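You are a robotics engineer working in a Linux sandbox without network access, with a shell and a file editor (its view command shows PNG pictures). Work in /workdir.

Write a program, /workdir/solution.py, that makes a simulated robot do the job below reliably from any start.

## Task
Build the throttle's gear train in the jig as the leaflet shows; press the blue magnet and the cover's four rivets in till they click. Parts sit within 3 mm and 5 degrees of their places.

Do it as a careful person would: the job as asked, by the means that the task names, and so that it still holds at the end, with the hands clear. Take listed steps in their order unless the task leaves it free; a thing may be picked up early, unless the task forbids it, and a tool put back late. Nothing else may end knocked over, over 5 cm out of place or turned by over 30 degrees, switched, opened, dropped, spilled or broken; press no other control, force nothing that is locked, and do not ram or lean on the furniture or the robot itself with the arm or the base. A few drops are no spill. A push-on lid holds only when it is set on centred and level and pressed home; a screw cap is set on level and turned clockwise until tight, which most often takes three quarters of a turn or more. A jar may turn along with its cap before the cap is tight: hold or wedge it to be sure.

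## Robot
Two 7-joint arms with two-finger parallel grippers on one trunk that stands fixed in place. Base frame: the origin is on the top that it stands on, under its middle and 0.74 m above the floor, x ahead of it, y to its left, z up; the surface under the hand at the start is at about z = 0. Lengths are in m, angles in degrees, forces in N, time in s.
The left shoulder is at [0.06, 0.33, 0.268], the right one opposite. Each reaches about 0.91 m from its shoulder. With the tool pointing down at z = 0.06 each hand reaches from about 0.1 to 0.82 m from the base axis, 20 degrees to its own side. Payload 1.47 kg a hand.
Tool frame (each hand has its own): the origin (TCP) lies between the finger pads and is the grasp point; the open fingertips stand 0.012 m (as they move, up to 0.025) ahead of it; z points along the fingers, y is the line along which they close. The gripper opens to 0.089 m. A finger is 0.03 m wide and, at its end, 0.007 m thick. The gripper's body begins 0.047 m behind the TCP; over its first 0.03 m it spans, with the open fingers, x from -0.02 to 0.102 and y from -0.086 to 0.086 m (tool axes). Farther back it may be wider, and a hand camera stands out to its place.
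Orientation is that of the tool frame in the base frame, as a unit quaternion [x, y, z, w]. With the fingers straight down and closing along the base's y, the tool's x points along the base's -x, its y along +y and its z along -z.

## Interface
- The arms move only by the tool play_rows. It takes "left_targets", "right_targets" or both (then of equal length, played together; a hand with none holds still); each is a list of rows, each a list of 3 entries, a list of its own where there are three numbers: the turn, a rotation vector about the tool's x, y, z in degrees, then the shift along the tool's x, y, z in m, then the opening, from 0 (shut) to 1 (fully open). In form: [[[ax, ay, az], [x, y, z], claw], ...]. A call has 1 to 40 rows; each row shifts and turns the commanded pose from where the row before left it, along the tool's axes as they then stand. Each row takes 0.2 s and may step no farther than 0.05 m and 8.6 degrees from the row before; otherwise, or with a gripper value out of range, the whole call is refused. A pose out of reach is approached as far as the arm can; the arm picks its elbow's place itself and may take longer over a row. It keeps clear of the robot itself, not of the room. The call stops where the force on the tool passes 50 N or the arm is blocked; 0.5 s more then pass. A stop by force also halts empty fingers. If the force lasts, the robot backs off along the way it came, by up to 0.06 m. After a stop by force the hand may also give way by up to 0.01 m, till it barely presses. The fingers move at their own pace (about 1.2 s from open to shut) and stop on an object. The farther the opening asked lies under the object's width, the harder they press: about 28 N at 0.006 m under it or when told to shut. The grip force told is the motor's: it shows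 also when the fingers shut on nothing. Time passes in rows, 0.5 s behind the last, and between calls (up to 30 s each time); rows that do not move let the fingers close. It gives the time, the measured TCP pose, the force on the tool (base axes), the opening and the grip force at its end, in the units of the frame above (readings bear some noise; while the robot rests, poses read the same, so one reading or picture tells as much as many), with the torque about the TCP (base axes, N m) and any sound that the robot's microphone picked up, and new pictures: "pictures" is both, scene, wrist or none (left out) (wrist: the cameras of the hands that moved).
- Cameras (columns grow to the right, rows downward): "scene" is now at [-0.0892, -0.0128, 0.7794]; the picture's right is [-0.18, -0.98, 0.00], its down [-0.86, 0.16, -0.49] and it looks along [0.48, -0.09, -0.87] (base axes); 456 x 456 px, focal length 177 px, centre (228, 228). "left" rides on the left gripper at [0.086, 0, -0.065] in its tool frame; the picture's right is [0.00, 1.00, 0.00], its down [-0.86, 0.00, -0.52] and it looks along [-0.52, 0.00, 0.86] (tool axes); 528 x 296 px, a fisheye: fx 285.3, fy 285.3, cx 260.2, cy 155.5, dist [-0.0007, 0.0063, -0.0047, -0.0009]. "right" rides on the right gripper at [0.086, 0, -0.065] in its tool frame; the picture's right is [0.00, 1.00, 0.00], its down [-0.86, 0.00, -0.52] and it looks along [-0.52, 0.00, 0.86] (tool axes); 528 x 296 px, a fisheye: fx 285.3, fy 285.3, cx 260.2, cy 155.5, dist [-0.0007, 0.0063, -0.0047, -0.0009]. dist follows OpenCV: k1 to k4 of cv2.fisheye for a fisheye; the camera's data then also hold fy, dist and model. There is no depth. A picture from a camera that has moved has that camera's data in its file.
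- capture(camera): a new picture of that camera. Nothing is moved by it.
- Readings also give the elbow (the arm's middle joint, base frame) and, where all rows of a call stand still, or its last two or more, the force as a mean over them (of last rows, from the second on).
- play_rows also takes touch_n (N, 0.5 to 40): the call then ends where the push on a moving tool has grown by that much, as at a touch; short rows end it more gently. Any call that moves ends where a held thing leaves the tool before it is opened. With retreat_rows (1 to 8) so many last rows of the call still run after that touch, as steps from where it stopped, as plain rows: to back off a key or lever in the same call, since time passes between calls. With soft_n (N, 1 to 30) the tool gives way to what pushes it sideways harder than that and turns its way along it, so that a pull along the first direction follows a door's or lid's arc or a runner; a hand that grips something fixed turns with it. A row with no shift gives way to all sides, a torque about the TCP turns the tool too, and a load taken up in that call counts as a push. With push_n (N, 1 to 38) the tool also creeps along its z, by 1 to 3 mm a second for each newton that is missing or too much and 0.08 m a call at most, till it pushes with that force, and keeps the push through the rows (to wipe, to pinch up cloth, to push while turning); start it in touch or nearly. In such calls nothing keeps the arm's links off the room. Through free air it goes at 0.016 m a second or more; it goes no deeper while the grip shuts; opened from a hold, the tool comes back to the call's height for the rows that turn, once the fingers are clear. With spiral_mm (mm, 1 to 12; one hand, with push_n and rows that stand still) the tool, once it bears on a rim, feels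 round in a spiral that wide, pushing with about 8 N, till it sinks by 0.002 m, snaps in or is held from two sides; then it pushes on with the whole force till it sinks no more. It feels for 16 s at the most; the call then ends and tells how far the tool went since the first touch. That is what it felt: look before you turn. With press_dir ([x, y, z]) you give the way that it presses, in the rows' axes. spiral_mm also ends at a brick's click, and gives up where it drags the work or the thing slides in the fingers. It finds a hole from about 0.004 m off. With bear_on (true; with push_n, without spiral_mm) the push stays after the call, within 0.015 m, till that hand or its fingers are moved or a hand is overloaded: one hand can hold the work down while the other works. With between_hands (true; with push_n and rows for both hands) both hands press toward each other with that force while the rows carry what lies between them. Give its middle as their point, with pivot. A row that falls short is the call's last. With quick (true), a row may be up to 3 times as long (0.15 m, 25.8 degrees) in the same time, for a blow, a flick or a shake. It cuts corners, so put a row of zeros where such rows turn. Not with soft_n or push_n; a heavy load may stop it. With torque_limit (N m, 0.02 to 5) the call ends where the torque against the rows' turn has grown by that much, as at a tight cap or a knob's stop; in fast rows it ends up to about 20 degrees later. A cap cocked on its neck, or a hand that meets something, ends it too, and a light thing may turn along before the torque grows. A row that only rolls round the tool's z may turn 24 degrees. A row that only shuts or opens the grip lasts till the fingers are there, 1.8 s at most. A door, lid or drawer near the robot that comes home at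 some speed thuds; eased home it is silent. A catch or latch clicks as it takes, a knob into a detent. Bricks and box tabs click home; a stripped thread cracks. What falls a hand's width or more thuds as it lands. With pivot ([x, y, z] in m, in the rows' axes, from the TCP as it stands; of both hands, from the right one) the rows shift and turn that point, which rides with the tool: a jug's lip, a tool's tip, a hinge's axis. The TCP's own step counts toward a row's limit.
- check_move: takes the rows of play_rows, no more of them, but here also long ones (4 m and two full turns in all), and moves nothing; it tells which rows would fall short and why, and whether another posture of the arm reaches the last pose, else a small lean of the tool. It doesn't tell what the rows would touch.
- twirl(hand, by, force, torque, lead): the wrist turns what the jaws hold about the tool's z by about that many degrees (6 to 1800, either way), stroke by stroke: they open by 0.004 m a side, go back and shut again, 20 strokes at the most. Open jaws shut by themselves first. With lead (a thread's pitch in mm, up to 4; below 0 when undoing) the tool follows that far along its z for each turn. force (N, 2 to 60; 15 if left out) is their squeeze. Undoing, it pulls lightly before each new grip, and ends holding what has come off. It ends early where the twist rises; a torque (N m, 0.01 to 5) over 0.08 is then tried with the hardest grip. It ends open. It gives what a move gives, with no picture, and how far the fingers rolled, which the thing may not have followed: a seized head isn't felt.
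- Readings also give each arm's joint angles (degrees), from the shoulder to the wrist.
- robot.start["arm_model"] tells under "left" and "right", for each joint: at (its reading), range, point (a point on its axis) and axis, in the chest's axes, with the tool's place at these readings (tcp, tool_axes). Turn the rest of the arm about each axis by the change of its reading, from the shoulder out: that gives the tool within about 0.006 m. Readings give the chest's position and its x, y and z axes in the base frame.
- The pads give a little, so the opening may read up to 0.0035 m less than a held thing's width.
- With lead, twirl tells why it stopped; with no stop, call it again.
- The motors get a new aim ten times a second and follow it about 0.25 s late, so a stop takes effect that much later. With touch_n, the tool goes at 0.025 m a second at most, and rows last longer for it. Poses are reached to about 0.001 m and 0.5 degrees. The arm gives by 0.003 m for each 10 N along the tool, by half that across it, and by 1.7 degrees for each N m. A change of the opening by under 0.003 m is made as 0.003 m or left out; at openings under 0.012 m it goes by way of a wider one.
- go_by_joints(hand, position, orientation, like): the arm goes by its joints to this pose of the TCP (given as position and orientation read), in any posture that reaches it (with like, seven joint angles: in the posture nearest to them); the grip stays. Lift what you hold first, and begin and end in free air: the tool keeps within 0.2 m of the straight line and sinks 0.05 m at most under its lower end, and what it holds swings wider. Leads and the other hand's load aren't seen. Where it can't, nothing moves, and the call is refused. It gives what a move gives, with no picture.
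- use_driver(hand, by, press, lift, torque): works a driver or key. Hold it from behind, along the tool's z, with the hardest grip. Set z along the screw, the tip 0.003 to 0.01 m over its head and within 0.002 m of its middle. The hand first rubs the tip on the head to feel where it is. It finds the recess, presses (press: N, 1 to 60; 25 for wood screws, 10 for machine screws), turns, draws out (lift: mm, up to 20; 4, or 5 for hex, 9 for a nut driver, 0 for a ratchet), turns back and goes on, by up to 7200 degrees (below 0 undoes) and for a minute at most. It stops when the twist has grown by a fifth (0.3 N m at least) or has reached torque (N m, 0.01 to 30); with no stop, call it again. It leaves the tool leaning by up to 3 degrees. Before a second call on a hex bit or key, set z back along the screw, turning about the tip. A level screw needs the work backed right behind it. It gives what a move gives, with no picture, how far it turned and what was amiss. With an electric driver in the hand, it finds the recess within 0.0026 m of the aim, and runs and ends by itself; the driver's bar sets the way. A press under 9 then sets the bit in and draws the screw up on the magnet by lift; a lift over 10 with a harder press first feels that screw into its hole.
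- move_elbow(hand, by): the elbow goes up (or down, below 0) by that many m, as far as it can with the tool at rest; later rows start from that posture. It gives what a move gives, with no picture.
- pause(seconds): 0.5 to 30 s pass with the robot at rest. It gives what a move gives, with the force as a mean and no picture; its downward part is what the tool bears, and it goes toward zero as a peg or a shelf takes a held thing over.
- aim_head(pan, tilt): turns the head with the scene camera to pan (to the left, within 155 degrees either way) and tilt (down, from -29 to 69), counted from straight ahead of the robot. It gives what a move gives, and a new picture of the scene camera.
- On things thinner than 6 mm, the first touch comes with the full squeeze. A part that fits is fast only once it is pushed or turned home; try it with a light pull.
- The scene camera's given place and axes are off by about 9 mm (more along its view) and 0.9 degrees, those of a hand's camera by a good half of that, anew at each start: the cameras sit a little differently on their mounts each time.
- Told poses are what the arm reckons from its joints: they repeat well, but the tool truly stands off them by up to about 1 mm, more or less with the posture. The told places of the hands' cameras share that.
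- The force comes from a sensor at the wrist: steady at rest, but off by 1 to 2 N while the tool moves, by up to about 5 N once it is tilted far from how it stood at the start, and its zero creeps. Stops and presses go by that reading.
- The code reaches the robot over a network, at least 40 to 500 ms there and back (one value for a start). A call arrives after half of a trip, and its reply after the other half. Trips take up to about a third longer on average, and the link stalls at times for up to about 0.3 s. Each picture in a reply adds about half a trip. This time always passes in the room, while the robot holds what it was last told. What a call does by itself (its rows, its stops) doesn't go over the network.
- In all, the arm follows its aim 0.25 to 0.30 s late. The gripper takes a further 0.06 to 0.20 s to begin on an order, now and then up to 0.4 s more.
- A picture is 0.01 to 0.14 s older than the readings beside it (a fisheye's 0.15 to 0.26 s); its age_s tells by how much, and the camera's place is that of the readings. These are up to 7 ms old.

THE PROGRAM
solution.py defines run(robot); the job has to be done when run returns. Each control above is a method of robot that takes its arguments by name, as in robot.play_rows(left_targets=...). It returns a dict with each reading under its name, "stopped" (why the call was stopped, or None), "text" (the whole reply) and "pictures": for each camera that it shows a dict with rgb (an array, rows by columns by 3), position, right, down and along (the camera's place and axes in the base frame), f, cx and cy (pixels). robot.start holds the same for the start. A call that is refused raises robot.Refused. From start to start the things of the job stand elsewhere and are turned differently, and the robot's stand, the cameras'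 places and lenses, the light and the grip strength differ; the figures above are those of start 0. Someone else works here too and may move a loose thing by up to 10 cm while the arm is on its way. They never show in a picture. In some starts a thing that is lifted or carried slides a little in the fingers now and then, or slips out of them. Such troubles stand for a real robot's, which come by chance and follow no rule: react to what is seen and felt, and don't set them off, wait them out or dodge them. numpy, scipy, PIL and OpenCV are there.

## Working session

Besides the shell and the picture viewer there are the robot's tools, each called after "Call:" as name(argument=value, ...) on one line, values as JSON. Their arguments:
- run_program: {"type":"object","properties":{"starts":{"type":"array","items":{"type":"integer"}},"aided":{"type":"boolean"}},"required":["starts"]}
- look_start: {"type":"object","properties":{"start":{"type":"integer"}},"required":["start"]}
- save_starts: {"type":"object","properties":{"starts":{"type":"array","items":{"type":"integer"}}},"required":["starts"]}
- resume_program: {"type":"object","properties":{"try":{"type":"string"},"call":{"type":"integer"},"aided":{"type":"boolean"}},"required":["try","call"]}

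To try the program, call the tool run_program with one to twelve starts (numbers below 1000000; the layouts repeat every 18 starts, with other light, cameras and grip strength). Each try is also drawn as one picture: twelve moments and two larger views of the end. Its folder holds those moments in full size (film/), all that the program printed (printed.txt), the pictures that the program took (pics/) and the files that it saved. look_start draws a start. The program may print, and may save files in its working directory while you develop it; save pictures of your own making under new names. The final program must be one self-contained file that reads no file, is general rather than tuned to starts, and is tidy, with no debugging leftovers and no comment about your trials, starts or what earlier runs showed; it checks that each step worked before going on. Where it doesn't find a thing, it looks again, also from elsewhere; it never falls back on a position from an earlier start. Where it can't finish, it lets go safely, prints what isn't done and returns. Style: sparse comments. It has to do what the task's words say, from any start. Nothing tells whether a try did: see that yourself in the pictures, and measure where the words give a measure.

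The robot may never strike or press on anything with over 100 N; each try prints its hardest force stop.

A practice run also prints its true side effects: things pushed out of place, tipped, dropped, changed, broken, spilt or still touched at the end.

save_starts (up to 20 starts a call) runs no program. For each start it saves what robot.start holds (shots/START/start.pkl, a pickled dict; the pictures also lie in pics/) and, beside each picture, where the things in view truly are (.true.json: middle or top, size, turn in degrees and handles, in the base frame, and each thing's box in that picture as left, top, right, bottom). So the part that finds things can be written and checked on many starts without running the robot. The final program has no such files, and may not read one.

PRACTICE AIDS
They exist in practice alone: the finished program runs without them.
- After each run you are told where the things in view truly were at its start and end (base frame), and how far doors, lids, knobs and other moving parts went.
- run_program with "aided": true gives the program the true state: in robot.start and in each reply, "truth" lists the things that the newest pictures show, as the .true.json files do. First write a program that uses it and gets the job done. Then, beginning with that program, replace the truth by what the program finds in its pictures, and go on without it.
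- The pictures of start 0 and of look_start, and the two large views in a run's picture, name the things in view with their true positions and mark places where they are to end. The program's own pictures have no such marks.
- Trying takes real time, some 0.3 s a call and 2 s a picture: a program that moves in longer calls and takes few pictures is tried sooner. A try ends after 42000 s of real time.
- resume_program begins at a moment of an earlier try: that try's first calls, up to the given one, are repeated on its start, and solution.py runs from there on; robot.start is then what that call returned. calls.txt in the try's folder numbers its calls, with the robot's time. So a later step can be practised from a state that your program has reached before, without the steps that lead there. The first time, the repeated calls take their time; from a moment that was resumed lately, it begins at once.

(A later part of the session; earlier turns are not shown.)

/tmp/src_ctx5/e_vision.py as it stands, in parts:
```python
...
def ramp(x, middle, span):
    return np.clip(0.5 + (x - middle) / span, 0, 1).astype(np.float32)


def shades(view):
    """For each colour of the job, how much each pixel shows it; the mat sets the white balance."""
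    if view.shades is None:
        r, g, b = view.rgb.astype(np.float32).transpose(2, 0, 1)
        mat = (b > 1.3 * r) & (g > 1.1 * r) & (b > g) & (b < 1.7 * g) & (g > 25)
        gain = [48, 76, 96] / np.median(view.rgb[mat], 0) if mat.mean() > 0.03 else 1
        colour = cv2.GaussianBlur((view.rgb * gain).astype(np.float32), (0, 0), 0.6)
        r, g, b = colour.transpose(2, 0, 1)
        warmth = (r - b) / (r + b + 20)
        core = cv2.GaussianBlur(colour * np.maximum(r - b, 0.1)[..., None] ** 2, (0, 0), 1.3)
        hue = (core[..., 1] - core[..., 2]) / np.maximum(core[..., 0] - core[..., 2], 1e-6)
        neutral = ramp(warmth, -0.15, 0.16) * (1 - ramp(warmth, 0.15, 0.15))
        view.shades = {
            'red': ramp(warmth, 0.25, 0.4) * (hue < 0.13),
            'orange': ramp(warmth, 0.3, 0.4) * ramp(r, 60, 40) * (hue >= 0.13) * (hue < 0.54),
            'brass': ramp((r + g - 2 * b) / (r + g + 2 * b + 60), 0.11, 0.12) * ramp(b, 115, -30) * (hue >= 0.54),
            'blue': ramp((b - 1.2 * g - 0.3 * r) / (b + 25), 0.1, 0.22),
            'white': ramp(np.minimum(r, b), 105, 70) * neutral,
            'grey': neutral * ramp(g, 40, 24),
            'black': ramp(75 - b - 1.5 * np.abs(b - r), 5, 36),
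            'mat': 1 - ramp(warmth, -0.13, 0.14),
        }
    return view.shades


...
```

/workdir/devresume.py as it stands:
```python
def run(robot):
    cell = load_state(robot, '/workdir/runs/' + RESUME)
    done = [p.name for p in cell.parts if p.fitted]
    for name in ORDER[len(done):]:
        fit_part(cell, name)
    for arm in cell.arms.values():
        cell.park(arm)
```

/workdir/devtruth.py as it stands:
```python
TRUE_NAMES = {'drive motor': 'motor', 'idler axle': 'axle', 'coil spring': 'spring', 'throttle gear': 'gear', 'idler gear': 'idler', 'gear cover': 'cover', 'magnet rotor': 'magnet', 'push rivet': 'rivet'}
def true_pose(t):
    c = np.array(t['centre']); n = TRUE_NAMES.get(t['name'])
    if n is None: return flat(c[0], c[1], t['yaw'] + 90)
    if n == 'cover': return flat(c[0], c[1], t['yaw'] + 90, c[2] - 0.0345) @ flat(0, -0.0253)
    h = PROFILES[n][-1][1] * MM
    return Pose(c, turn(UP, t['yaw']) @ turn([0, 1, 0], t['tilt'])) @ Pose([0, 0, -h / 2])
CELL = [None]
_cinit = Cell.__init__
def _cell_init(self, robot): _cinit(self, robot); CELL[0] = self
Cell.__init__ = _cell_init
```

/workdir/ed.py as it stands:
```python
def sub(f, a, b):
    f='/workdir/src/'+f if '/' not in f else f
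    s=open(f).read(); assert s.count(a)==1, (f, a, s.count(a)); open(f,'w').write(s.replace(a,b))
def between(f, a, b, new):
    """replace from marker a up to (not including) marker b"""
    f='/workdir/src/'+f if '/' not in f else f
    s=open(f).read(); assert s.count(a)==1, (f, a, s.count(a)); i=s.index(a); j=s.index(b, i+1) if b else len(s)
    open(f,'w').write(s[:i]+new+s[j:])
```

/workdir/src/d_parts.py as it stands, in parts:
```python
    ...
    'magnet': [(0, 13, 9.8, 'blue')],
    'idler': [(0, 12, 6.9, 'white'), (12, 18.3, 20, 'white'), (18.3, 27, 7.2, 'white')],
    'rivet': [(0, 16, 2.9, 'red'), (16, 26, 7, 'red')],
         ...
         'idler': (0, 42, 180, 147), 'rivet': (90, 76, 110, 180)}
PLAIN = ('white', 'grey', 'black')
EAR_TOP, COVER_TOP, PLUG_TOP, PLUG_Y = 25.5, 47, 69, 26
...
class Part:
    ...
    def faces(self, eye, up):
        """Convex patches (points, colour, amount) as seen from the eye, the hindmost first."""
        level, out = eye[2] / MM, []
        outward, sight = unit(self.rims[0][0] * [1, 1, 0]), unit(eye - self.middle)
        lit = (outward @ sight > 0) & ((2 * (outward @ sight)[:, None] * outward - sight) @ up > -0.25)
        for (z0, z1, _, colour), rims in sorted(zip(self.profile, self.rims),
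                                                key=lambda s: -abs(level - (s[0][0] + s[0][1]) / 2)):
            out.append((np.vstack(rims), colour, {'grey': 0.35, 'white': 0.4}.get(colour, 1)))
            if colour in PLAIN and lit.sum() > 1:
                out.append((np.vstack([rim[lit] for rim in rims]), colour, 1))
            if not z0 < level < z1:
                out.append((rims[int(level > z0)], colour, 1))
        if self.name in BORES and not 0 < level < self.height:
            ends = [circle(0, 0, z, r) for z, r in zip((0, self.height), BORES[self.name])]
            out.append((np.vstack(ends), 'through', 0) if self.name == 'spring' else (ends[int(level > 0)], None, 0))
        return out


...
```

```bash
cd /workdir && python3 - <<'E'
from ed import *
sub('d_parts.py',"'idler': [(0, 12, 6.9, 'white'), (12, 18.3, 20, 'white'), (18.3, 27, 7.2, 'white')]","'idler': [(0, 12, 6.9, 'ivory'), (12, 18.3, 20, 'ivory'), (18.3, 27, 7.2, 'ivory')]")
sub('d_parts.py',"PLAIN = ('white', 'grey', 'black')","PLAIN = ('white', 'ivory', 'grey', 'black')")
sub('d_parts.py',"{'grey': 0.35, 'white': 0.4}","{'grey': 0.35, 'ivory': 0.75}")
sub('e_vision.py',"            'grey': neutral","            'ivory': ramp(warmth, -0.1, 0.14) * ramp(warmth, 0.17, -0.1) * ramp(g, 40, 24),\n            'grey': neutral")
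E
cp src/e_vision.py /tmp/ev.py; for v in "-0.06, 0.14|48, 28" "-0.13, 0.14|36, 20" "-0.1, 0.14|40, 24"; do a=${v%|*}; b=${v#*|}; sed "/'ivory'/{s/-0.1, 0.14/$a/; s/40, 24/$b/}" /tmp/ev.py > src/e_vision.py; echo "== $v"; python3 t29.py idler 023_start16 023_start9 024 03; done
```

```text
== -0.06, 0.14|48, 28
023_start16 I 0.97 1.5 0/0 | ho 0.95 -2.2 | he 0.87 0.2 | he 0.88 0.1 | he 0.90 -6.4 | I 0.95 1.7 147/145 | I 0.96 1.6 147/145
023_start9 I 0.92 1.4 0/0 | ho 0.95 -2.2 | he 0.85 -1.4 | he 0.86 -1.0 | he 0.85 -1.3
024_start0 I 0.94 1.1 35/42 | ho 0.92 -0.8 | I 0.94 2.0 142/42 | ho 0.92 2.8 | gr 0.48 21.5 | he 0.89 2.9
024_start14 I 0.96 1.0 0/0 | ho 0.95 -0.7 | gr 0.94 -1.1 | he 0.81 0.2
024_start16 I 0.97 0.8 0/0 | ho 0.98 -1.3 | gr 0.95 -0.7 | he 0.87 1.3
024_start7 I 0.96 1.6 0/0 | ho 0.97 -2.4 | gr 0.96 -1.9 | he 0.83 0.5
030_start36 I 0.91 0.2 39/42 | ho 0.95 -0.1 | I 0.95 2.0 39/42 | ho 0.88 2.7 | I 0.95 2.5 42/42 | ho 0.96 0.9 | gr 0.70 2.1 | he 0.84 3.4
030_start38 I 0.94 1.0 0/0 | ho 0.95 0.1 | gr 0.89 -0.3 | he 0.80 -0.7
030_start40 I 0.96 2.6 0/0 | ho 0.94 -2.0 | gr 0.93 -1.9 | he 0.89 -1.8 | I 0.95 1.9 0/0 | ho 0.97 -2.4 | gr 0.92 -2.5 | he 0.77 -1.5
030_start43 I 0.97 2.3 0/0 | ho 0.92 0.2 | I 0.97 2.5 0/0 | ho 0.97 -3.3 | gr 0.96 -2.6 | he 0.71 0.7
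030_start47 I 0.94 1.0 0/0 | ho 0.87 -1.0 | gr 0.73 12.2 | he 0.77 5.1
== -0.13, 0.14|36, 20
023_start16 I 0.94 2.3 0/0 | ho 0.94 -2.8 | he 0.89 -0.3 | he 0.81 -0.6 | he 0.85 -6.4 | I 0.93 2.0 150/145 | I 0.93 2.1 149/145
023_start9 I 0.94 1.6 0/0 | ho 0.95 -2.3 | he 0.89 -1.7 | he 0.89 -1.2 | he 0.85 -0.5
024_start0 I 0.93 2.0 147/42 | ho 0.92 -1.9 | I 0.94 2.1 142/42 | ho 0.92 0.8 | gr 0.47 18.9 | he 0.86 2.9
024_start14 I 0.93 1.2 0/0 | ho 0.93 -1.0 | gr 0.92 -1.7 | he 0.89 0.3
024_start16 I 0.94 1.7 0/0 | ho 0.98 -2.0 | gr 0.96 -0.7 | he 0.79 6.1
024_start7 I 0.95 2.3 0/0 | ho 0.96 -3.2 | gr 0.96 -2.8 | he 0.86 0.8
030_start36 I 0.93 1.9 147/42 | ho 0.95 -2.0 | I 0.94 1.5 36/42 | ho 0.95 -1.0 | I 0.94 1.9 36/42 | ho 0.97 -0.9 | gr 0.87 0.0 | he 0.87 5.7
030_start38 I 0.90 1.2 0/0 | ho 0.94 -0.1 | gr 0.91 -0.4 | he 0.84 -0.3
030_start40 I 0.94 3.2 0/0 | ho 0.93 -2.9 | gr 0.94 -2.6 | he 0.88 -1.8 | I 0.91 2.1 0/0 | ho 0.94 -2.6 | gr 0.92 -2.9 | he 0.83 -0.9
030_start43 I 0.96 2.9 0/0 | ho 0.85 1.4 | I 0.96 3.1 0/0 | ho 0.96 -3.9 | gr 0.96 -3.1 | he 0.83 1.0
030_start47 I 0.91 1.5 0/0 | ho 0.96 -1.8 | gr 0.91 -0.1 | he 0.77 2.4
== -0.1, 0.14|40, 24
023_start16 I 0.95 1.9 0/0 | ho 0.94 -2.5 | he 0.89 -0.2 | he 0.84 -0.3 | he 0.87 -6.4 | I 0.93 1.7 147/145 | I 0.94 1.5 147/145
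023_start9 I 0.96 1.5 0/0 | ho 0.96 -2.3 | he 0.89 -1.7 | he 0.89 -1.1 | he 0.86 -0.9
024_start0 I 0.93 1.8 147/42 | ho 0.92 -1.7 | I 0.94 1.5 38/42 | ho 0.92 -0.6 | gr 0.53 8.2 | he 0.90 2.0
024_start14 I 0.94 1.1 0/0 | ho 0.94 -0.9 | gr 0.93 -1.5 | he 0.87 0.3
024_start16 I 0.95 1.3 0/0 | ho 0.98 -1.8 | gr 0.96 -0.8 | he 0.84 4.7
024_start7 I 0.96 2.1 0/0 | ho 0.96 -3.0 | gr 0.96 -2.3 | he 0.85 0.7
030_start36 I 0.94 0.2 37/42 | ho 0.96 -1.2 | I 0.95 1.7 37/42 | ho 0.95 -0.0 | I 0.95 1.9 37/42 | ho 0.97 -0.5 | gr 0.83 0.6 | he 0.86 5.0
030_start38 I 0.92 1.1 0/0 | ho 0.94 -0.0 | gr 0.90 -0.4 | he 0.83 -0.4
030_start40 I 0.95 2.9 0/0 | ho 0.93 -2.6 | gr 0.94 -2.4 | he 0.89 -1.8 | I 0.93 1.9 0/0 | ho 0.95 -2.5 | gr 0.93 -2.7 | he 0.82 -1.1
030_start43 I 0.96 2.7 0/0 | ho 0.88 0.9 | I 0.96 2.9 0/0 | ho 0.96 -3.7 | gr 0.96 -2.8 | he 0.80 1.0
030_start47 I 0.93 1.2 0/0 | ho 0.96 -1.7 | gr 0.90 1.3 | he 0.77 3.8
```

```bash
cd /workdir && wc -l src/*.py && cat dev.sh build.sh
```

```text
   450 src/a_core.py
   263 src/b_cell.py
   180 src/c_jig.py
   134 src/d_parts.py
   196 src/e_vision.py
   158 src/f_survey.py
   189 src/g_grips.py
   373 src/h_handling.py
   114 src/i_job.py
  2057 total
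#!/bin/bash
# dev.sh [run/s_NNN.pkl]: dev build, optionally resuming from a saved state
if [ -n "$1" ]; then echo "RESUME = '$1'" > /tmp/res.py; ./build.sh devlog.py devtruth.py devstate.py /tmp/res.py devresume.py; else ./build.sh devlog.py devtruth.py devstate.py; fi
#!/bin/bash
cd /workdir; (for f in src/*.py; do cat $f; echo; echo; done; [ -n "$1" ] && cat "$@") | python3 -c "import sys;print(sys.stdin.read().rstrip())" > solution.py; python3 -m py_compile solution.py
```

```bash
cd /workdir && cat src/a_core.py src/b_cell.py
```

```text
"""Assembles the throttle's gear train: motor, axle, spring, gear, magnet, idler, cover, rivets."""
from itertools import product

import cv2
import numpy as np
from scipy import ndimage as ndi
from scipy.optimize import least_squares
from scipy.sparse.csgraph import dijkstra
from scipy.spatial import cKDTree
from scipy.spatial.transform import Rotation as Rot

MM = 1e-3
UP = np.array([0.0, 0.0, 1.0])
HANDS = ('left', 'right')


class Trouble(Exception):
    """A step did not work and may be tried again."""


# ---------------------------------------------------------------- geometry

def mm(*v):
    return np.array(v, float) * MM


def unit(v):
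    v = np.asarray(v, float)
    return v / (np.linalg.norm(v, axis=-1, keepdims=True) + 1e-12)


def norm(v):
    return float(np.linalg.norm(v))


def turn(axis, degrees):
    return Rot.from_rotvec(unit(axis) * np.radians(degrees)).as_matrix()


def angle(a, b):
    return float(np.degrees(np.arccos(np.clip(unit(a) @ unit(b), -1, 1))))


def heading(v):
    return float(np.degrees(np.arctan2(v[1], v[0])))


def swing(a, b):
    """The shortest rotation that takes direction a to direction b."""
    axis = np.cross(a, b)
    if norm(axis) < 1e-9:
        axis = np.cross(a, [0.6, 0.8, 0.0])
    return turn(axis, angle(a, b))


class Pose:
    def __init__(self, p=(0, 0, 0), R=np.eye(3)):
        self.p, self.R = np.array(p, float), np.array(R, float)

    def __matmul__(self, other):
        if isinstance(other, Pose):
            return Pose(self.p + self.R @ other.p, self.R @ other.R)
        return np.asarray(other, float) @ self.R.T + self.p

    def inv(self):
        return Pose(-self.R.T @ self.p, self.R.T)

    def moved(self, shift):
        return Pose(self.p + shift, self.R)

    def turned(self, R, about):
        return Pose(about + R @ (self.p - about), R @ self.R)

    def angle_to(self, other):
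        return float(np.degrees(Rot.from_matrix(self.R.T @ other.R).magnitude()))

    @property
    def axis(self):
        return self.R[:, 2]


def flat(x, y, yaw=0.0, z=0.0):
    return Pose([x, y, z], turn(UP, yaw))


def tool_axes(yaw, pitch=0.0, roll=0.0):
    """Fingers down at zero; with pitch they point away from the camera's side."""
    return turn(UP, yaw) @ turn([0, 1, 0], -pitch) @ turn([1, 0, 0], roll) @ np.diag([-1.0, 1.0, -1.0])


def ring(centre, radius, n=24):
    a = np.arange(n) * 2 * np.pi / n
    out = np.stack([np.cos(a), np.sin(a), 0 * a], -1)
    return np.asarray(centre) + radius * out, out


def prism(x, y, z0, z1, hx=0.0, hy=0.0, r=0.0, yaw=0.0):
    """An upright box of half sides hx, hy, grown sideways by r; all in mm."""
    return Pose(mm(x, y, (z0 + z1) / 2), turn(UP, yaw)), mm(hx, hy, (z1 - z0) / 2, r)


def placed(pose, prisms):
    return [(pose @ frame, size) for frame, size in prisms]


def distance(prisms, points, radii=0.0, reach=0.05):
    """Signed distance of each ball to the nearest prism, exact up to reach."""
    shape = points.shape[:-1]
    pts = points.reshape(-1, 3)
    rad = np.broadcast_to(radii, shape).reshape(-1)
    best = np.full(len(pts), reach)
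    for frame, size in prisms:
        off = pts - frame.p
        near = np.flatnonzero(np.einsum('ij,ij->i', off, off) < (norm(size[:3]) + size[3] + rad + reach) ** 2)
        if len(near):
            q = np.abs(off[near] @ frame.R) - size[:3]
            side = np.hypot(*np.maximum(q[:, :2], 0).T) + np.minimum(q[:, :2].max(1), 0) - size[3]
            d = np.hypot(np.maximum(side, 0), np.maximum(q[:, 2], 0)) + np.minimum(np.maximum(side, q[:, 2]), 0)
            best[near] = np.minimum(best[near], d - rad[near])
    return best.reshape(shape)


def hidden(prisms, eye, points, gap=1.5 * MM):
    """Tells for each point whether a prism stands between it and the eye."""
    out = np.zeros(len(points), bool)
    length = np.linalg.norm(eye - points, axis=1)
    for frame, size in prisms:
        o = (points - frame.p) @ frame.R
        d = unit(eye - points) @ frame.R
        d[np.abs(d) < 1e-9] = 1e-9
        half = size[:3] + [size[3], size[3], 0]
        a, b = (-half - o) / d, (half - o) / d
        t0 = np.maximum(np.minimum(a, b).max(1), gap)
        t1 = np.minimum(np.maximum(a, b).min(1), length)
        hit = np.flatnonzero((t0 < t1) & ~out)
        if len(hit) and size[3] > 0:
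            t = t0[hit, None] + (t1 - t0)[hit, None] * np.linspace(0, 1, 15)
            q = np.abs(o[hit, None, :2] + t[..., None] * d[hit, None, :2]) - size[:2]
            hit = hit[(np.linalg.norm(np.maximum(q, 0), axis=-1) < size[3]).any(1)]
        out[hit] = True
    return out


# ---------------------------------------------------------------- cameras

class View:
    """A picture; the error of the camera's mount is shared with the arm and refined there."""

    def __init__(self, picture, mount, tool=None, width=None):
        self.rgb = picture['rgb']
        self.focal = np.array([picture['f'], picture.get('fy', picture['f'])])
        self.centre = np.array([picture['cx'], picture['cy']])
        self.dist = picture.get('dist')
        axes = np.array([picture['right'], picture['down'], picture['along']]).T
        self.told = Pose(picture['position'], Rot.from_matrix(axes).as_matrix())
        self.mount, self.tool, self.width = mount, tool, width
        self.shades = None
        self.size = np.array(self.rgb.shape[1::-1])
        self.grey = self.rgb.mean(2, dtype=np.float32)
        self.light = np.log(self.grey + 10)

    def pose(self, error=None):
        e = self.mount if error is None else error
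        return self.told @ Pose(e[:3], Rot.from_rotvec(e[3:]).as_matrix())

    @property
    def eye(self):
        return self.told @ self.mount[:3]

    def _stretch(self, t):
        if self.dist is None:
            return np.tan(t) / t
        k, t2 = self.dist, t * t
        return 1 + t2 * (k[0] + t2 * (k[1] + t2 * (k[2] + t2 * k[3])))

    def project(self, points, error=None):
        q = self.pose(error).inv() @ points
        r = np.hypot(q[..., 0], q[..., 1]) + 1e-12
        t = np.arctan2(r, q[..., 2])
        return q[..., :2] * (t * self._stretch(np.minimum(t, 1.3)) / r)[..., None] * self.focal + self.centre

    def rays(self, uv):
        xy = (np.asarray(uv, float) - self.centre) / self.focal
        td = np.linalg.norm(xy, axis=-1, keepdims=True) + 1e-12
        t = td
        for _ in range(4):
            t = td / self._stretch(t)
        return np.concatenate([np.sin(t) * xy / td, np.cos(t)], -1) @ self.pose().R.T

    def on_level(self, uv, z):
        d = self.rays(uv)
        return self.eye + d * (z - self.eye[2]) / np.minimum(d[..., 2:], -1e-3)

    def inside(self, uv, border=3):
        return ((uv > border) & (uv < self.size - 1 - border)).all(-1)

    def sample(self, image, points):
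        uv = self.project(points).astype(np.float32)
        return cv2.remap(image, uv[..., 0], uv[..., 1], cv2.INTER_LINEAR)

    def edges(self, image, uv, normal, reach):
        """Where the image rises most steeply along each normal, and how steeply."""
        s = np.arange(-reach - 0.75, reach + 0.76, 0.25)
        q = (uv[:, None] + s[:, None] * normal[:, None])
        v = ndi.map_coordinates(ndi.spline_filter(image, output=np.float32), [q[..., 1], q[..., 0]],
                                prefilter=False, mode='nearest')
        g = v[:, 4:] - v[:, :-4]
        i, k = g[:, 1:-1].argmax(1) + 1, np.arange(len(uv))
        a, b, c = g[k, i - 1], g[k, i], g[k, i + 1]
        off = s[i + 2] + 0.25 * np.clip(0.5 * (a - c) / np.minimum(a - 2 * b + c, -1e-9), -1, 1)
        return uv + off[:, None] * normal, b * ((b >= a) & (b >= c) & self.inside(uv))

    def normals(self, points, along, outward):
        uv = self.project(points)
        t = self.project(points + 1e-4 * along) - uv
        n = unit(np.stack([t[:, 1], -t[:, 0]], -1))
        return uv, n * np.sign(((self.project(points + 1e-4 * outward) - uv) * n).sum(1))[:, None]


def plane_grid(pose, half_x, half_y, step):
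    x, y = np.meshgrid(np.arange(-half_x, half_x + step / 2, step),
                       np.arange(-half_y, half_y + step / 2, step), indexing='ij')
    return pose @ np.stack([x, y, 0 * x], -1)


# ---------------------------------------------------------------- the arm

FULL_OPEN = 0.0888
CAMERA = Pose([0.086, 0, -0.065], [[0, -0.857, -0.516], [1, 0, 0], [0, -0.516, 0.857]])


def tip_reach(width):
    """How far the fingertips stand ahead of the TCP at this opening."""
    return MM * float(np.interp(width / MM, [0, 8, 18, 27, 40, 53, 71, 89],
                                [24.4, 25.0, 25.2, 25.0, 24.2, 22.6, 18.5, 12.3]))


def finger_prisms(width):
    w, tip = width / MM / 2, tip_reach(width) / MM
    return [prism(0, s * (w + t / 2), tip - back, tip - front, 15, t / 2)
            for s in (-1, 1) for t, front, back in ((6.5, 0, 10), (12.5, 10, 37), (18, 37, 60))]


def hand_balls(width):
    """Balls (x, y, z, radius) that stand for the gripper, in the tool frame."""
    w, tip = width / MM / 2, tip_reach(width) / MM
    knee = np.array([np.interp(2 * w, [0, 35, 89], v) for v in ([48, 62, 80], [-44, -49, -67])])
    balls = []
    for s in (-1, 1):
        for x in np.linspace(-13.5, 13.5, 9):
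            balls += [(x, s * (w + y), tip - z, 1.5) for y in (1.5, 5) for z in (1.5, 5, 8.5)]
        for x in np.linspace(-12, 12, 5):
            balls += [(x, s * (w + y), tip - z, 3) for y in (3, 9.5) for z in (13, 19, 25, 31, 37)]
        root = np.array([w + 9, tip - 42])
        for f in np.linspace(0, 1, 6):
            y, z = root + f * (knee - root)
            balls += [(0, s * y, z, 8)] + [(x, s * ((w + 6) * (1 - f) + 18 * f), root[1] - f * 25, 7) for x in (-8, 8)]
        balls += [(0, s * (knee[0] + 50) / 2, (knee[1] - 85) / 2, 8)]
    for z, hx in ((-55, 13), (-68, 16), (-85, 20), (-105, 24), (-125, 27), (-145, 29)):
        balls += [(x, y, z, 9) for x in (-hx, 0, hx) for y in np.linspace(-45, 45, 7)]
    balls += [(x, y, z, 10) for x, z in ((84, -72), (97, -66), (103, -80), (90, -86)) for y in (-5, 5)]
    balls += [(x, 0, -120 + 0.66 * (x - 37), 9) for x in (45, 60, 75)]
    balls += [(x, y, -51, 4.5) for x in (-17, 17) for y in np.linspace(-48, 48, 13)]
    balls += [(x, y, z, 5) for x in (-51, -43, -35) for y in (-12.5, -4, 4, 12.5) for z in (-84, -94, -104, -115)]
    balls += [(0, 0, z, 44) for z in (-175, -205, -235, -262)] + [(0, y, -165, 14) for y in (-50, 50)]
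    return np.array(balls) * MM


class Chain:
    """Kinematics of one arm, for many postures at once."""

    def __init__(self, start, hand):
        model = start['arm_model'][hand]
        chest = Pose(start['chest position'], np.array(start['chest axes']).T)
        self.rest, self.limits = np.array(model['at']), np.array(model['range'])
        self.points, self.axes = chest @ model['point'], unit(np.array(model['axis']) @ chest.R.T)
        self.tool = chest @ Pose(model['tcp'], Rot.from_matrix(np.array(model['tool_axes']).T).as_matrix())
        self.cross = np.cross(np.eye(3), self.axes[:, None])
        self.shoulder = self.points[0]

    def forward(self, q):
        a = np.radians(np.atleast_2d(q) - self.rest)[..., None, None]
        steps = np.eye(3) + np.sin(a) * self.cross + (1 - np.cos(a)) * (self.cross @ self.cross)
        R, t = np.broadcast_to(np.eye(3), (len(a), 3, 3)), np.zeros((len(a), 3))
        points, axes = [], []
        for i in range(7):
            points.append(R @ self.points[i] + t)
            axes.append(R @ self.axes[i])
            R = R @ steps[:, i]
            t = points[-1] - R @ self.points[i]
        return R @ self.tool.p + t, R @ self.tool.R, np.stack(points, 1), np.stack(axes, 1)

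    def pose(self, q):
        p, R, _, _ = self.forward(q)
        return Pose(p[0], R[0])

    def solve(self, poses, seeds, rounds=30):
        """Joint angles for the poses, the third joint held near its seed, and their strain."""
        goal_p, goal_R = np.array([x.p for x in poses]), np.array([x.R for x in poses])
        q = np.array(seeds, float)
        third = q[:, 2].copy()
        for k in range(rounds):
            p, R, points, axes = self.forward(q)
            error = np.hstack([goal_p - p, 0.3 * Rot.from_matrix(goal_R @ R.transpose(0, 2, 1)).as_rotvec()])
            J = np.concatenate([np.cross(axes, p[:, None] - points), 0.3 * axes], 2)
            inverse = J @ np.linalg.inv(J.transpose(0, 2, 1) @ J + 1e-4 * np.eye(6))
            pull = np.zeros_like(q)
            if k < rounds - 6:
                pull[:, 2] = 0.6 * (third - q[:, 2])
            step = pull + (inverse @ (np.degrees(error) - (pull[:, None] @ J)[:, 0])[..., None])[..., 0]
            q += step * np.minimum(1, 30 / (np.abs(step).max(1, keepdims=True) + 1e-9))
        q[:, 0::2] = (q[:, 0::2] + 180) % 360 - 180
        return q, np.where(np.linalg.norm(error, axis=1) < 3e-4, self.strain(q), np.inf)

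    def strain(self, q):
        """Low for an easy posture with the elbow up, infinite at a joint's limit or with the wrist at the shoulder."""
        room = np.minimum(q - self.limits[:, 0], self.limits[:, 1] - q)
        tight = (np.maximum(0, 1 - room / [50, 30, 50, 15, 40, 30, 55]) ** 2).sum(1)
        cost = 3 * tight + (q[:, 2] / 70) ** 2 + (q[:, 4] / 130) ** 2 + np.maximum(0, 1 - q[:, 3] / 50) ** 2 * 6
        cost += 5 * np.maximum(0, 1 - np.abs(q[:, 5]) / 25) ** 2 + 0.6 * (q[:, 5] < 0)
        folded = q[:, 3] > 171.5 - 6 * np.abs(np.sin(np.radians(q[:, 4])))
        return np.where((room > [8, 6, 8, 3, 8, 6, 8]).all(1) & ~folded, cost, np.inf)

    def postures(self, poses):
        """For each pose a few postures and their strains."""
        options = [(0, 0, 50), (45, 0, 50), (-45, 0, 50), (0, 100, 60), (0, -100, 60), (0, 0, -40)]
        seeds = []
        for pose in poses:
            wrist = pose.p - 0.25 * pose.axis - self.shoulder
            first = heading(wrist) * np.sign(self.axes[0, 2])
            seeds += [[first, 0, third, 130, fifth, sixth, 0] for third, fifth, sixth in options]
        seeds = np.array(seeds, float)
        goals = [pose for pose in poses for _ in options]
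        _, R, _, axes = self.forward(seeds)
        want = np.array([g.R[:, 1] for g in goals])
        seeds[:, 6] = np.degrees(np.arctan2((np.cross(R[:, :, 1], want) * axes[:, 6]).sum(1),
                                            (R[:, :, 1] * want).sum(1)))
        q, cost = self.solve(goals, seeds)
        return q.reshape(len(poses), -1, 7), cost.reshape(len(poses), -1)

    def link_balls(self, q):
        """Centres of balls along upper arm, forearm and wrist, and their radii."""
        p, R, points, axes = self.forward(q)
        shoulder, elbow, wrist = points[:, 1], points[:, 3], points[:, 5]
        flange = p - 0.25 * R[:, :, 2]
        bend = wrist + axes[:, 4] * (((elbow - wrist) * axes[:, 4]).sum(1, keepdims=True) * 0.65)
        runs = [(shoulder, elbow, 5, 0.075), (elbow, bend, 3, 0.07), (bend, wrist, 5, 0.052), (wrist, flange, 3, 0.05)]
        centres = [a + f * (b - a) for a, b, n, _ in runs for f in np.linspace(0, 1, n + 1)[1:]]
< truncated lines 349-416 >
...7), R))['stopped']:
                raise Trouble('the hand met something')
        if norm(goal.p - self.pose.p) > 2.5 * MM:
            raise Trouble('a pose is out of reach')
        if norm(self.aim.p - self.pose.p) > 1.5 * MM or self.aim.angle_to(self.pose) > 1:
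            self.aim = self.pose

    def swing_to(self, q, halvings=2):
        goal = self.chain.pose(q)
        try:
            reply = self.call('go_by_joints', hand=self.hand, position=(goal.p - self.offset).tolist(),
                              orientation=Rot.from_matrix(goal.R).as_quat().tolist(), like=[float(v) for v in q])
        except self.robot.Refused as refusal:
            if not halvings:
                raise Trouble(f'a move was refused: {refusal}')
            self.swing_to((self.joints + q) / 2, halvings - 1)
            return self.swing_to(q, halvings - 1)
        self.aim = self.pose if reply['stopped'] else goal
        if reply['stopped'] or norm(self.pose.p - goal.p) > 5 * MM:
            self.aim = self.pose
            raise Trouble('the arm did not get there')

    def grip(self, width):
        self.opening = width
        return self.play([self.row()])

    def look(self):
        picture = self.call('capture', camera=self.hand)['pictures'][self.hand]
        return View(dict(picture, position=picture['position'] + self.offset), self.mount, self.pose, self.width)

    def correct(self, shift):
        """Takes account of the tool standing off its told place by that much."""
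        self.offset += shift
        self.chain.points += shift
        self.chain.tool, self.aim = self.chain.tool.moved(shift), self.aim.moved(shift)
# ---------------------------------------------------------------- the things of the job

# The jig's frame lies on the bench under the throttle shaft; its y runs to the motor's pocket.
FLOOR, POST_TOP, BOSS_TOP, SHAFT_TOP = 77, 99, 85, 114
AXLE_Y, MOTOR_Y = 36, 62
POSTS = [(-52.15, 0), (-43.15, MOTOR_Y), (43.15, MOTOR_Y), (52.15, 0)]
JIG_HOLES = [(x, y, POST_TOP, 3.28) for x, y in POSTS] + [(0, AXLE_Y, BOSS_TOP, 3.2), (0, MOTOR_Y, FLOOR, 15.3)]


def egg(z0, z1, big, small):
    """The housing's outline: round at both ends and tapered between them."""
    slope = np.degrees(np.arcsin((big - small) / MOTOR_Y))
    half = MOTOR_Y / 2 * np.cos(np.radians(slope))
    return ([prism(0, 0, z0, z1, r=big), prism(0, MOTOR_Y, z0, z1, r=small)]
            + [prism(s * (big - small) / 2, MOTOR_Y / 2, z0, z1, 0, half, small, s * slope) for s in (-1, 1)])


def wall(z0, z1, big, small):
    """A thin wall along that outline."""
    corners = ([(big * np.cos(a), big * np.sin(a)) for a in np.radians(np.linspace(172, 368, 7))]
               + [(small * np.cos(a), MOTOR_Y + small * np.sin(a)) for a in np.radians(np.linspace(8, 172, 5))])
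    pairs = zip(np.array(corners), np.roll(corners, -1, 0))
    return [prism(*(a + b) / 2, z0, z1, norm(b - a) / 2, 0, 1.4, heading(b - a)) for a, b in pairs]


JIG = (egg(68, FLOOR, 37, 28) + wall(FLOOR, 83, 31.5, 22.5)
       + [prism(x, y, 70, POST_TOP, r=6.5) for x, y in POSTS]
       + [prism(0, y, 70, FLOOR, abs(x), 0, 8.5) for x, y in POSTS[:2]]
       + [prism(0, 0, FLOOR, SHAFT_TOP, r=4.3), prism(0, 0, FLOOR, 87, r=11.3),
          prism(0, AXLE_Y, FLOOR, BOSS_TOP, r=5.5), prism(0, MOTOR_Y, 12, 70, r=20),
          prism(0, 0, 12, 70, 52, 26), prism(54, 0, 12, 58, 7, 46), prism(0, 28, 0, 11, 65, 85)]
       + [prism(x, y, 11, 18, r=6) for x in (-55, 55) for y in (-47, 103)])
MAST = [prism(0, 0, 0, 60, r=52), prism(10, 0, 40, 106, 63, 27), prism(-30, 0, 0, 800, 45, 5, 18)]
SIGN_FRAME = [prism(585, 0, 270, 1200, 200, 1200)]
UNSEEN = [prism(420, 0, 0, 268, 180, 700), prism(100, 0, 0, 118, 300, 500)]


class Cell:
    """Both arms and what is known to stand around them."""

    def __init__(self, robot):
        self.readings = dict(robot.start)
        self.arms = {hand: Arm(robot, hand, self.readings) for hand in HANDS}
        self.jig = None
        self.fixtures = {}
        self.unseen = []
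        self.parts = []
        self.views = []

    def other(self, arm):
        return self.arms['left' if arm.hand == 'right' else 'right']

    @property
    def clicks(self):
        return sum(arm.clicks for arm in self.arms.values())

    def part(self, name):
        """A part of that kind that is still to be fitted, if possible one whose place is known."""
        return min((part for part in self.parts if part.name == name and not part.fitted), key=lambda part: part.missing)

    def solids(self, without=()):
        out = MAST + [p for prisms in self.fixtures.values() for p in prisms]
        for part in self.parts:
            if part.pose is not None and part not in without:
                out = out + part.prisms()
        return out

    def supports(self):
        return self.solids([part for part in self.parts if not part.fitted])

    def obstacles(self, without=()):
        return self.solids(without) + self.unseen

    def bases(self, margin=0):
        return [prism(*arm.chain.shoulder[:2] / MM, 0, top, r=radius) for arm in self.arms.values()
                for top, radius in ((200, 64), (135, 64 + margin))]

    def hand_room(self, poses, width, without=()):
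        """The gripper's least distance from the things around it, for each pose."""
        balls = hand_balls(width)
        points = np.array([pose @ balls[:, :3] for pose in poses])
        room = distance(self.obstacles(without) + self.bases(21), points, balls[:, 3], 0.02)
        return np.minimum(room, points[..., 2] - balls[:, 3]).min(1)

    def arm_room(self, arm, q, other_q=None):
        """The least distance of the arm's links from the things and of all of it from the robot."""
        links, radii = arm.chain.link_balls(q)
        room = np.minimum(distance(self.obstacles(), links, radii), links[..., 2] - radii).min(1)
        p, R, _, _ = arm.chain.forward(q)
        coarse = mm((0, 0, 0, 35), (0, 35, -60, 45), (0, -35, -60, 45), (0, 0, -120, 58), (90, 0, -78, 28),
                    (0, 0, -190, 45))
        hand = p[:, None] + coarse[:, :3] @ R.transpose(0, 2, 1)
        mine, my_radii = np.concatenate([links, hand], 1), np.r_[radii, coarse[:, 3]]

        def gap(a, ra, b, rb):
            return (np.linalg.norm(a[:, :, None] - b[:, None], axis=-1) - ra[:, None] - rb).min((1, 2))

        other = self.other(arm)
        other_q = other.joints if other_q is None else other_q
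        theirs = np.vstack([other.chain.link_balls(other_q)[0][0], other.chain.pose(other_q) @ coarse[:, :3],
                            other.chain.shoulder])
        room = np.minimum(room, gap(mine, my_radii, theirs[None], np.r_[my_radii, 0.095]) - 0.05)
        own = np.concatenate([np.broadcast_to(arm.chain.shoulder, (len(p), 1, 3)), links[:, :5]], 1)
        room = np.minimum(room, gap(mine[:, 12:], my_radii[12:], own, np.r_[0.095, radii[:5]]) + 0.01)
        room = np.minimum(room, gap(hand, coarse[:, 3], links[:, 6:11], radii[6:11]) + 0.01)
        room = np.minimum(room, distance(self.bases(24), hand[:, 1:], coarse[1:, 3]).min(1))
        return np.minimum(room, distance(self.bases(), links[:, 8:], radii[8:]).min(1) + 0.01)

    def tool_room(self, arm, poses):
        """The least distance of the gripper and what it holds from the things around, for each pose."""
        room = self.hand_room(poses, arm.width)
        if arm.held:
            outline = arm.held.grasp @ arm.held.outline()
            points = np.array([pose @ outline for pose in poses])
            room = np.minimum(room, np.minimum(distance(self.solids(), points), points[..., 2]).min(1))
        return room

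    def swing_room(self, arm, q0, q1):
        q = np.linspace(q0, q1, int(np.abs(q1 - q0).max() / 3) + 3)
        poses = [Pose(p, R) for p, R in zip(*arm.chain.forward(q)[:2])]
        return np.minimum(self.tool_room(arm, poses), self.arm_room(arm, q) + 0.01)

    def ladder(self, arm, q):
        """The posture and others with the hand ever higher over the same spot."""
        rungs, pose = [q], arm.chain.pose(q)
        for rise in (0.025, 0.055, 0.09, 0.14, 0.22):
            high, cost = arm.chain.solve([pose.moved(UP * rise)], rungs[-1:], 16)
            if np.isfinite(cost[0]) and np.abs(high[0] - rungs[-1]).max() < 40:
                rungs.append(high[0])
        return rungs

    def home(self, arm, near, outward=0.0, ahead=0.3):
        """A posture with the hand high in front of the shoulder."""
        side = np.sign(arm.chain.shoulder[1])
        spot = arm.chain.shoulder + turn(UP, side * outward) @ [ahead, 0, 0.08]
        q, cost = arm.chain.postures([Pose(spot, tool_axes(yaw)) for yaw in range(0, 360, 30)])
        q, cost = q[:, 0], cost[:, 0]
        return q[np.argmin(cost + np.abs(q[:, 6] - near[6]) / 90)]

    def route(self, arm, goal):
        """The postures to pass on the shortest free way to the goal, or None."""
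        def free(a, b):
            room = self.swing_room(arm, a, b)
            return room.min() > min(0.015, 0.8 * room[0] - 0.5 * MM, 0.8 * room[-1] - 0.5 * MM, room[0], room[-1]) - 1e-4

        start = arm.joints
        if free(start, goal):
            return [goal]
        nodes = self.ladder(arm, start) + self.ladder(arm, goal)[::-1]
        homes = [self.home(arm, near, *where) for near in (start, goal) for where in ((0, 0.3), (-35, 0.3), (0, 0.2))]
        nodes = np.array(nodes[:1] + homes + arm.trail + nodes[1:])
        rooms = [self.swing_room(arm, q, q)[0] for q in nodes]
        cost = 40 + np.abs(nodes[:, None] - nodes).max(2)
        bad = [k for k, room in enumerate(rooms[1:-1], 1) if room < min(0.004, rooms[0], rooms[-1])]
        cost[bad], cost[:, bad], cost[0, -1], good = np.inf, np.inf, np.inf, set()
        while True:
            before = dijkstra(cost, indices=0, return_predecessors=True)[1]
            if before[-1] < 0:
                return None
            path = [len(nodes) - 1]
            while path[0]:
                path.insert(0, before[path[0]])
            for a, b in zip(path, path[1:]):
                if (a, b) not in good and not free(nodes[a], nodes[b]):
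                    cost[a, b] = np.inf
                    break
                good.add((a, b))
            else:
                return list(nodes[path[1:]])

    def travel(self, arm, goal):
        """Brings the arm to a posture; the other arm makes way."""
        self.park(self.other(arm))
        self.follow(arm, goal)

    def follow(self, arm, goal):
        stops = self.route(arm, goal)
        if stops is None:
            raise Trouble('no free way for the arm')
        arm.trail = arm.trail[-4:] + [arm.joints] + stops
        while stops:
            q = np.linspace(arm.joints, stops[0], 9)
            p = arm.chain.forward(q)[0]
            bow = np.linalg.norm(p - np.linspace(p[0], p[-1], 9), axis=1).max()
            if bow > 0.12 or p[:, 2].min() < min(p[0, 2], p[-1, 2]) - 0.03:
                stops.insert(0, q[4])
            elif np.abs(q[-1] - q[0]).max() > 0.3:
                arm.swing_to(stops.pop(0))
            else:
                stops.pop(0)

    def parking(self, arm):
        """A posture as far out to the arm's own side as the sign's frame allows."""
        if arm.parking is None:
            for outward in (-30, -15, 0, 15, 30, 45, 60):
                q = self.home(arm, np.zeros(7), outward, 0.27)
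                links, radii = arm.chain.link_balls(q)
                if arm.parking is not None and distance(self.fixtures['sign'], links, radii).min() < 0.025:
                    break
                arm.parking = q
        return arm.parking

    def park(self, arm):
        goal = self.parking(arm)
        if np.abs(arm.joints - goal).max() > 5:
            self.follow(arm, goal)

    def ranked(self, arm, poses, extra):
        """Safe postures for the poses, best first, as (cost, index of the pose, joint angles)."""
        q, cost = arm.chain.postures(poses)
        index, option = np.nonzero(np.isfinite(cost))
        if not len(index):
            return []
        q = q[index, option]
        room = self.arm_room(arm, q, self.parking(self.other(arm)))
        cost = (cost[index, option] + np.asarray(extra)[index] + np.maximum(0, 0.03 - room) * 60
                + np.abs(q - arm.joints).max(1) / 400 + (np.maximum(0, q[:, 0] - 35) / 35) ** 2)
        return [(cost[k], index[k], q[k]) for k in np.argsort(cost) if room[k] > 0.005]

    def sight(self, view_or_pose, points, width, without=()):
        """Tells for each point whether the fingers and the known things leave it in sight."""
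        if isinstance(view_or_pose, View):
            tool, eye = view_or_pose.tool, view_or_pose.eye
        else:
            tool, eye = view_or_pose, view_or_pose @ CAMERA.p
        fingers = [(frame, size + mm(2, 2, 2, 0)) for frame, size in finger_prisms(width)]
        return ~hidden(self.solids(without) + placed(tool, fingers), eye, points)

    def look(self, arm):
        self.views = self.views[-15:] + [arm.look()]
        return self.views[-1]

    def viewpoints(self, arm, target, stances, avoid, without):
        """Postures that centre the camera on the target; a stance is (distance, slant, cost)."""
        poses, extra = [], []
        for away, slant, cost in stances:
            for yaw in range(0, 360, 30):
                R = tool_axes(yaw, slant - 31)
                eye = target - R @ CAMERA.axis * away
                poses.append(Pose(eye - R @ CAMERA.p, R))
                extra.append(cost + sum(max(0, 1 - angle(eye - target, e - target) / 45) * 6 for e in avoid))
        keep = np.flatnonzero(self.hand_room(poses, arm.width) > 0.012)
        around = ring(target, 0.008, 6)[0]
        parked = np.abs(arm.joints - self.parking(arm)).max() < 5
        extra = [extra[k] + 1.0 * parked + 8 * (~self.sight(poses[k], around, arm.width, without)).mean() for k in keep]
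        ranked = self.ranked(arm, [poses[k] for k in keep], extra) if len(keep) else []
        return [(cost, arm, q) for cost, _, q in ranked[:3]]

    def look_at(self, target, away, slants=(0,), arms=None, avoid=(), without=()):
        """Takes a picture centred on the target, from another side than the given eyes."""
        plans = []
        for stances in ([(away, slant, 0.3 * k) for k, slant in enumerate(slants)],
                        [(away + more, slant, 1.5 + 20 * more) for more in (0, 0.07) for slant in (-45, -25, 10, 45)]):
            if min([plan[0] for plan in plans], default=np.inf) > 4:
                for arm in arms or self.arms.values():
                    plans += self.viewpoints(arm, target, stances, avoid, without)
        for _, arm, q in sorted(plans, key=lambda plan: plan[0]):
            try:
                self.travel(arm, q)
                return self.look(arm)
            except Trouble as trouble:
                print('looking:', trouble)
        raise Trouble('no place to look from')
```

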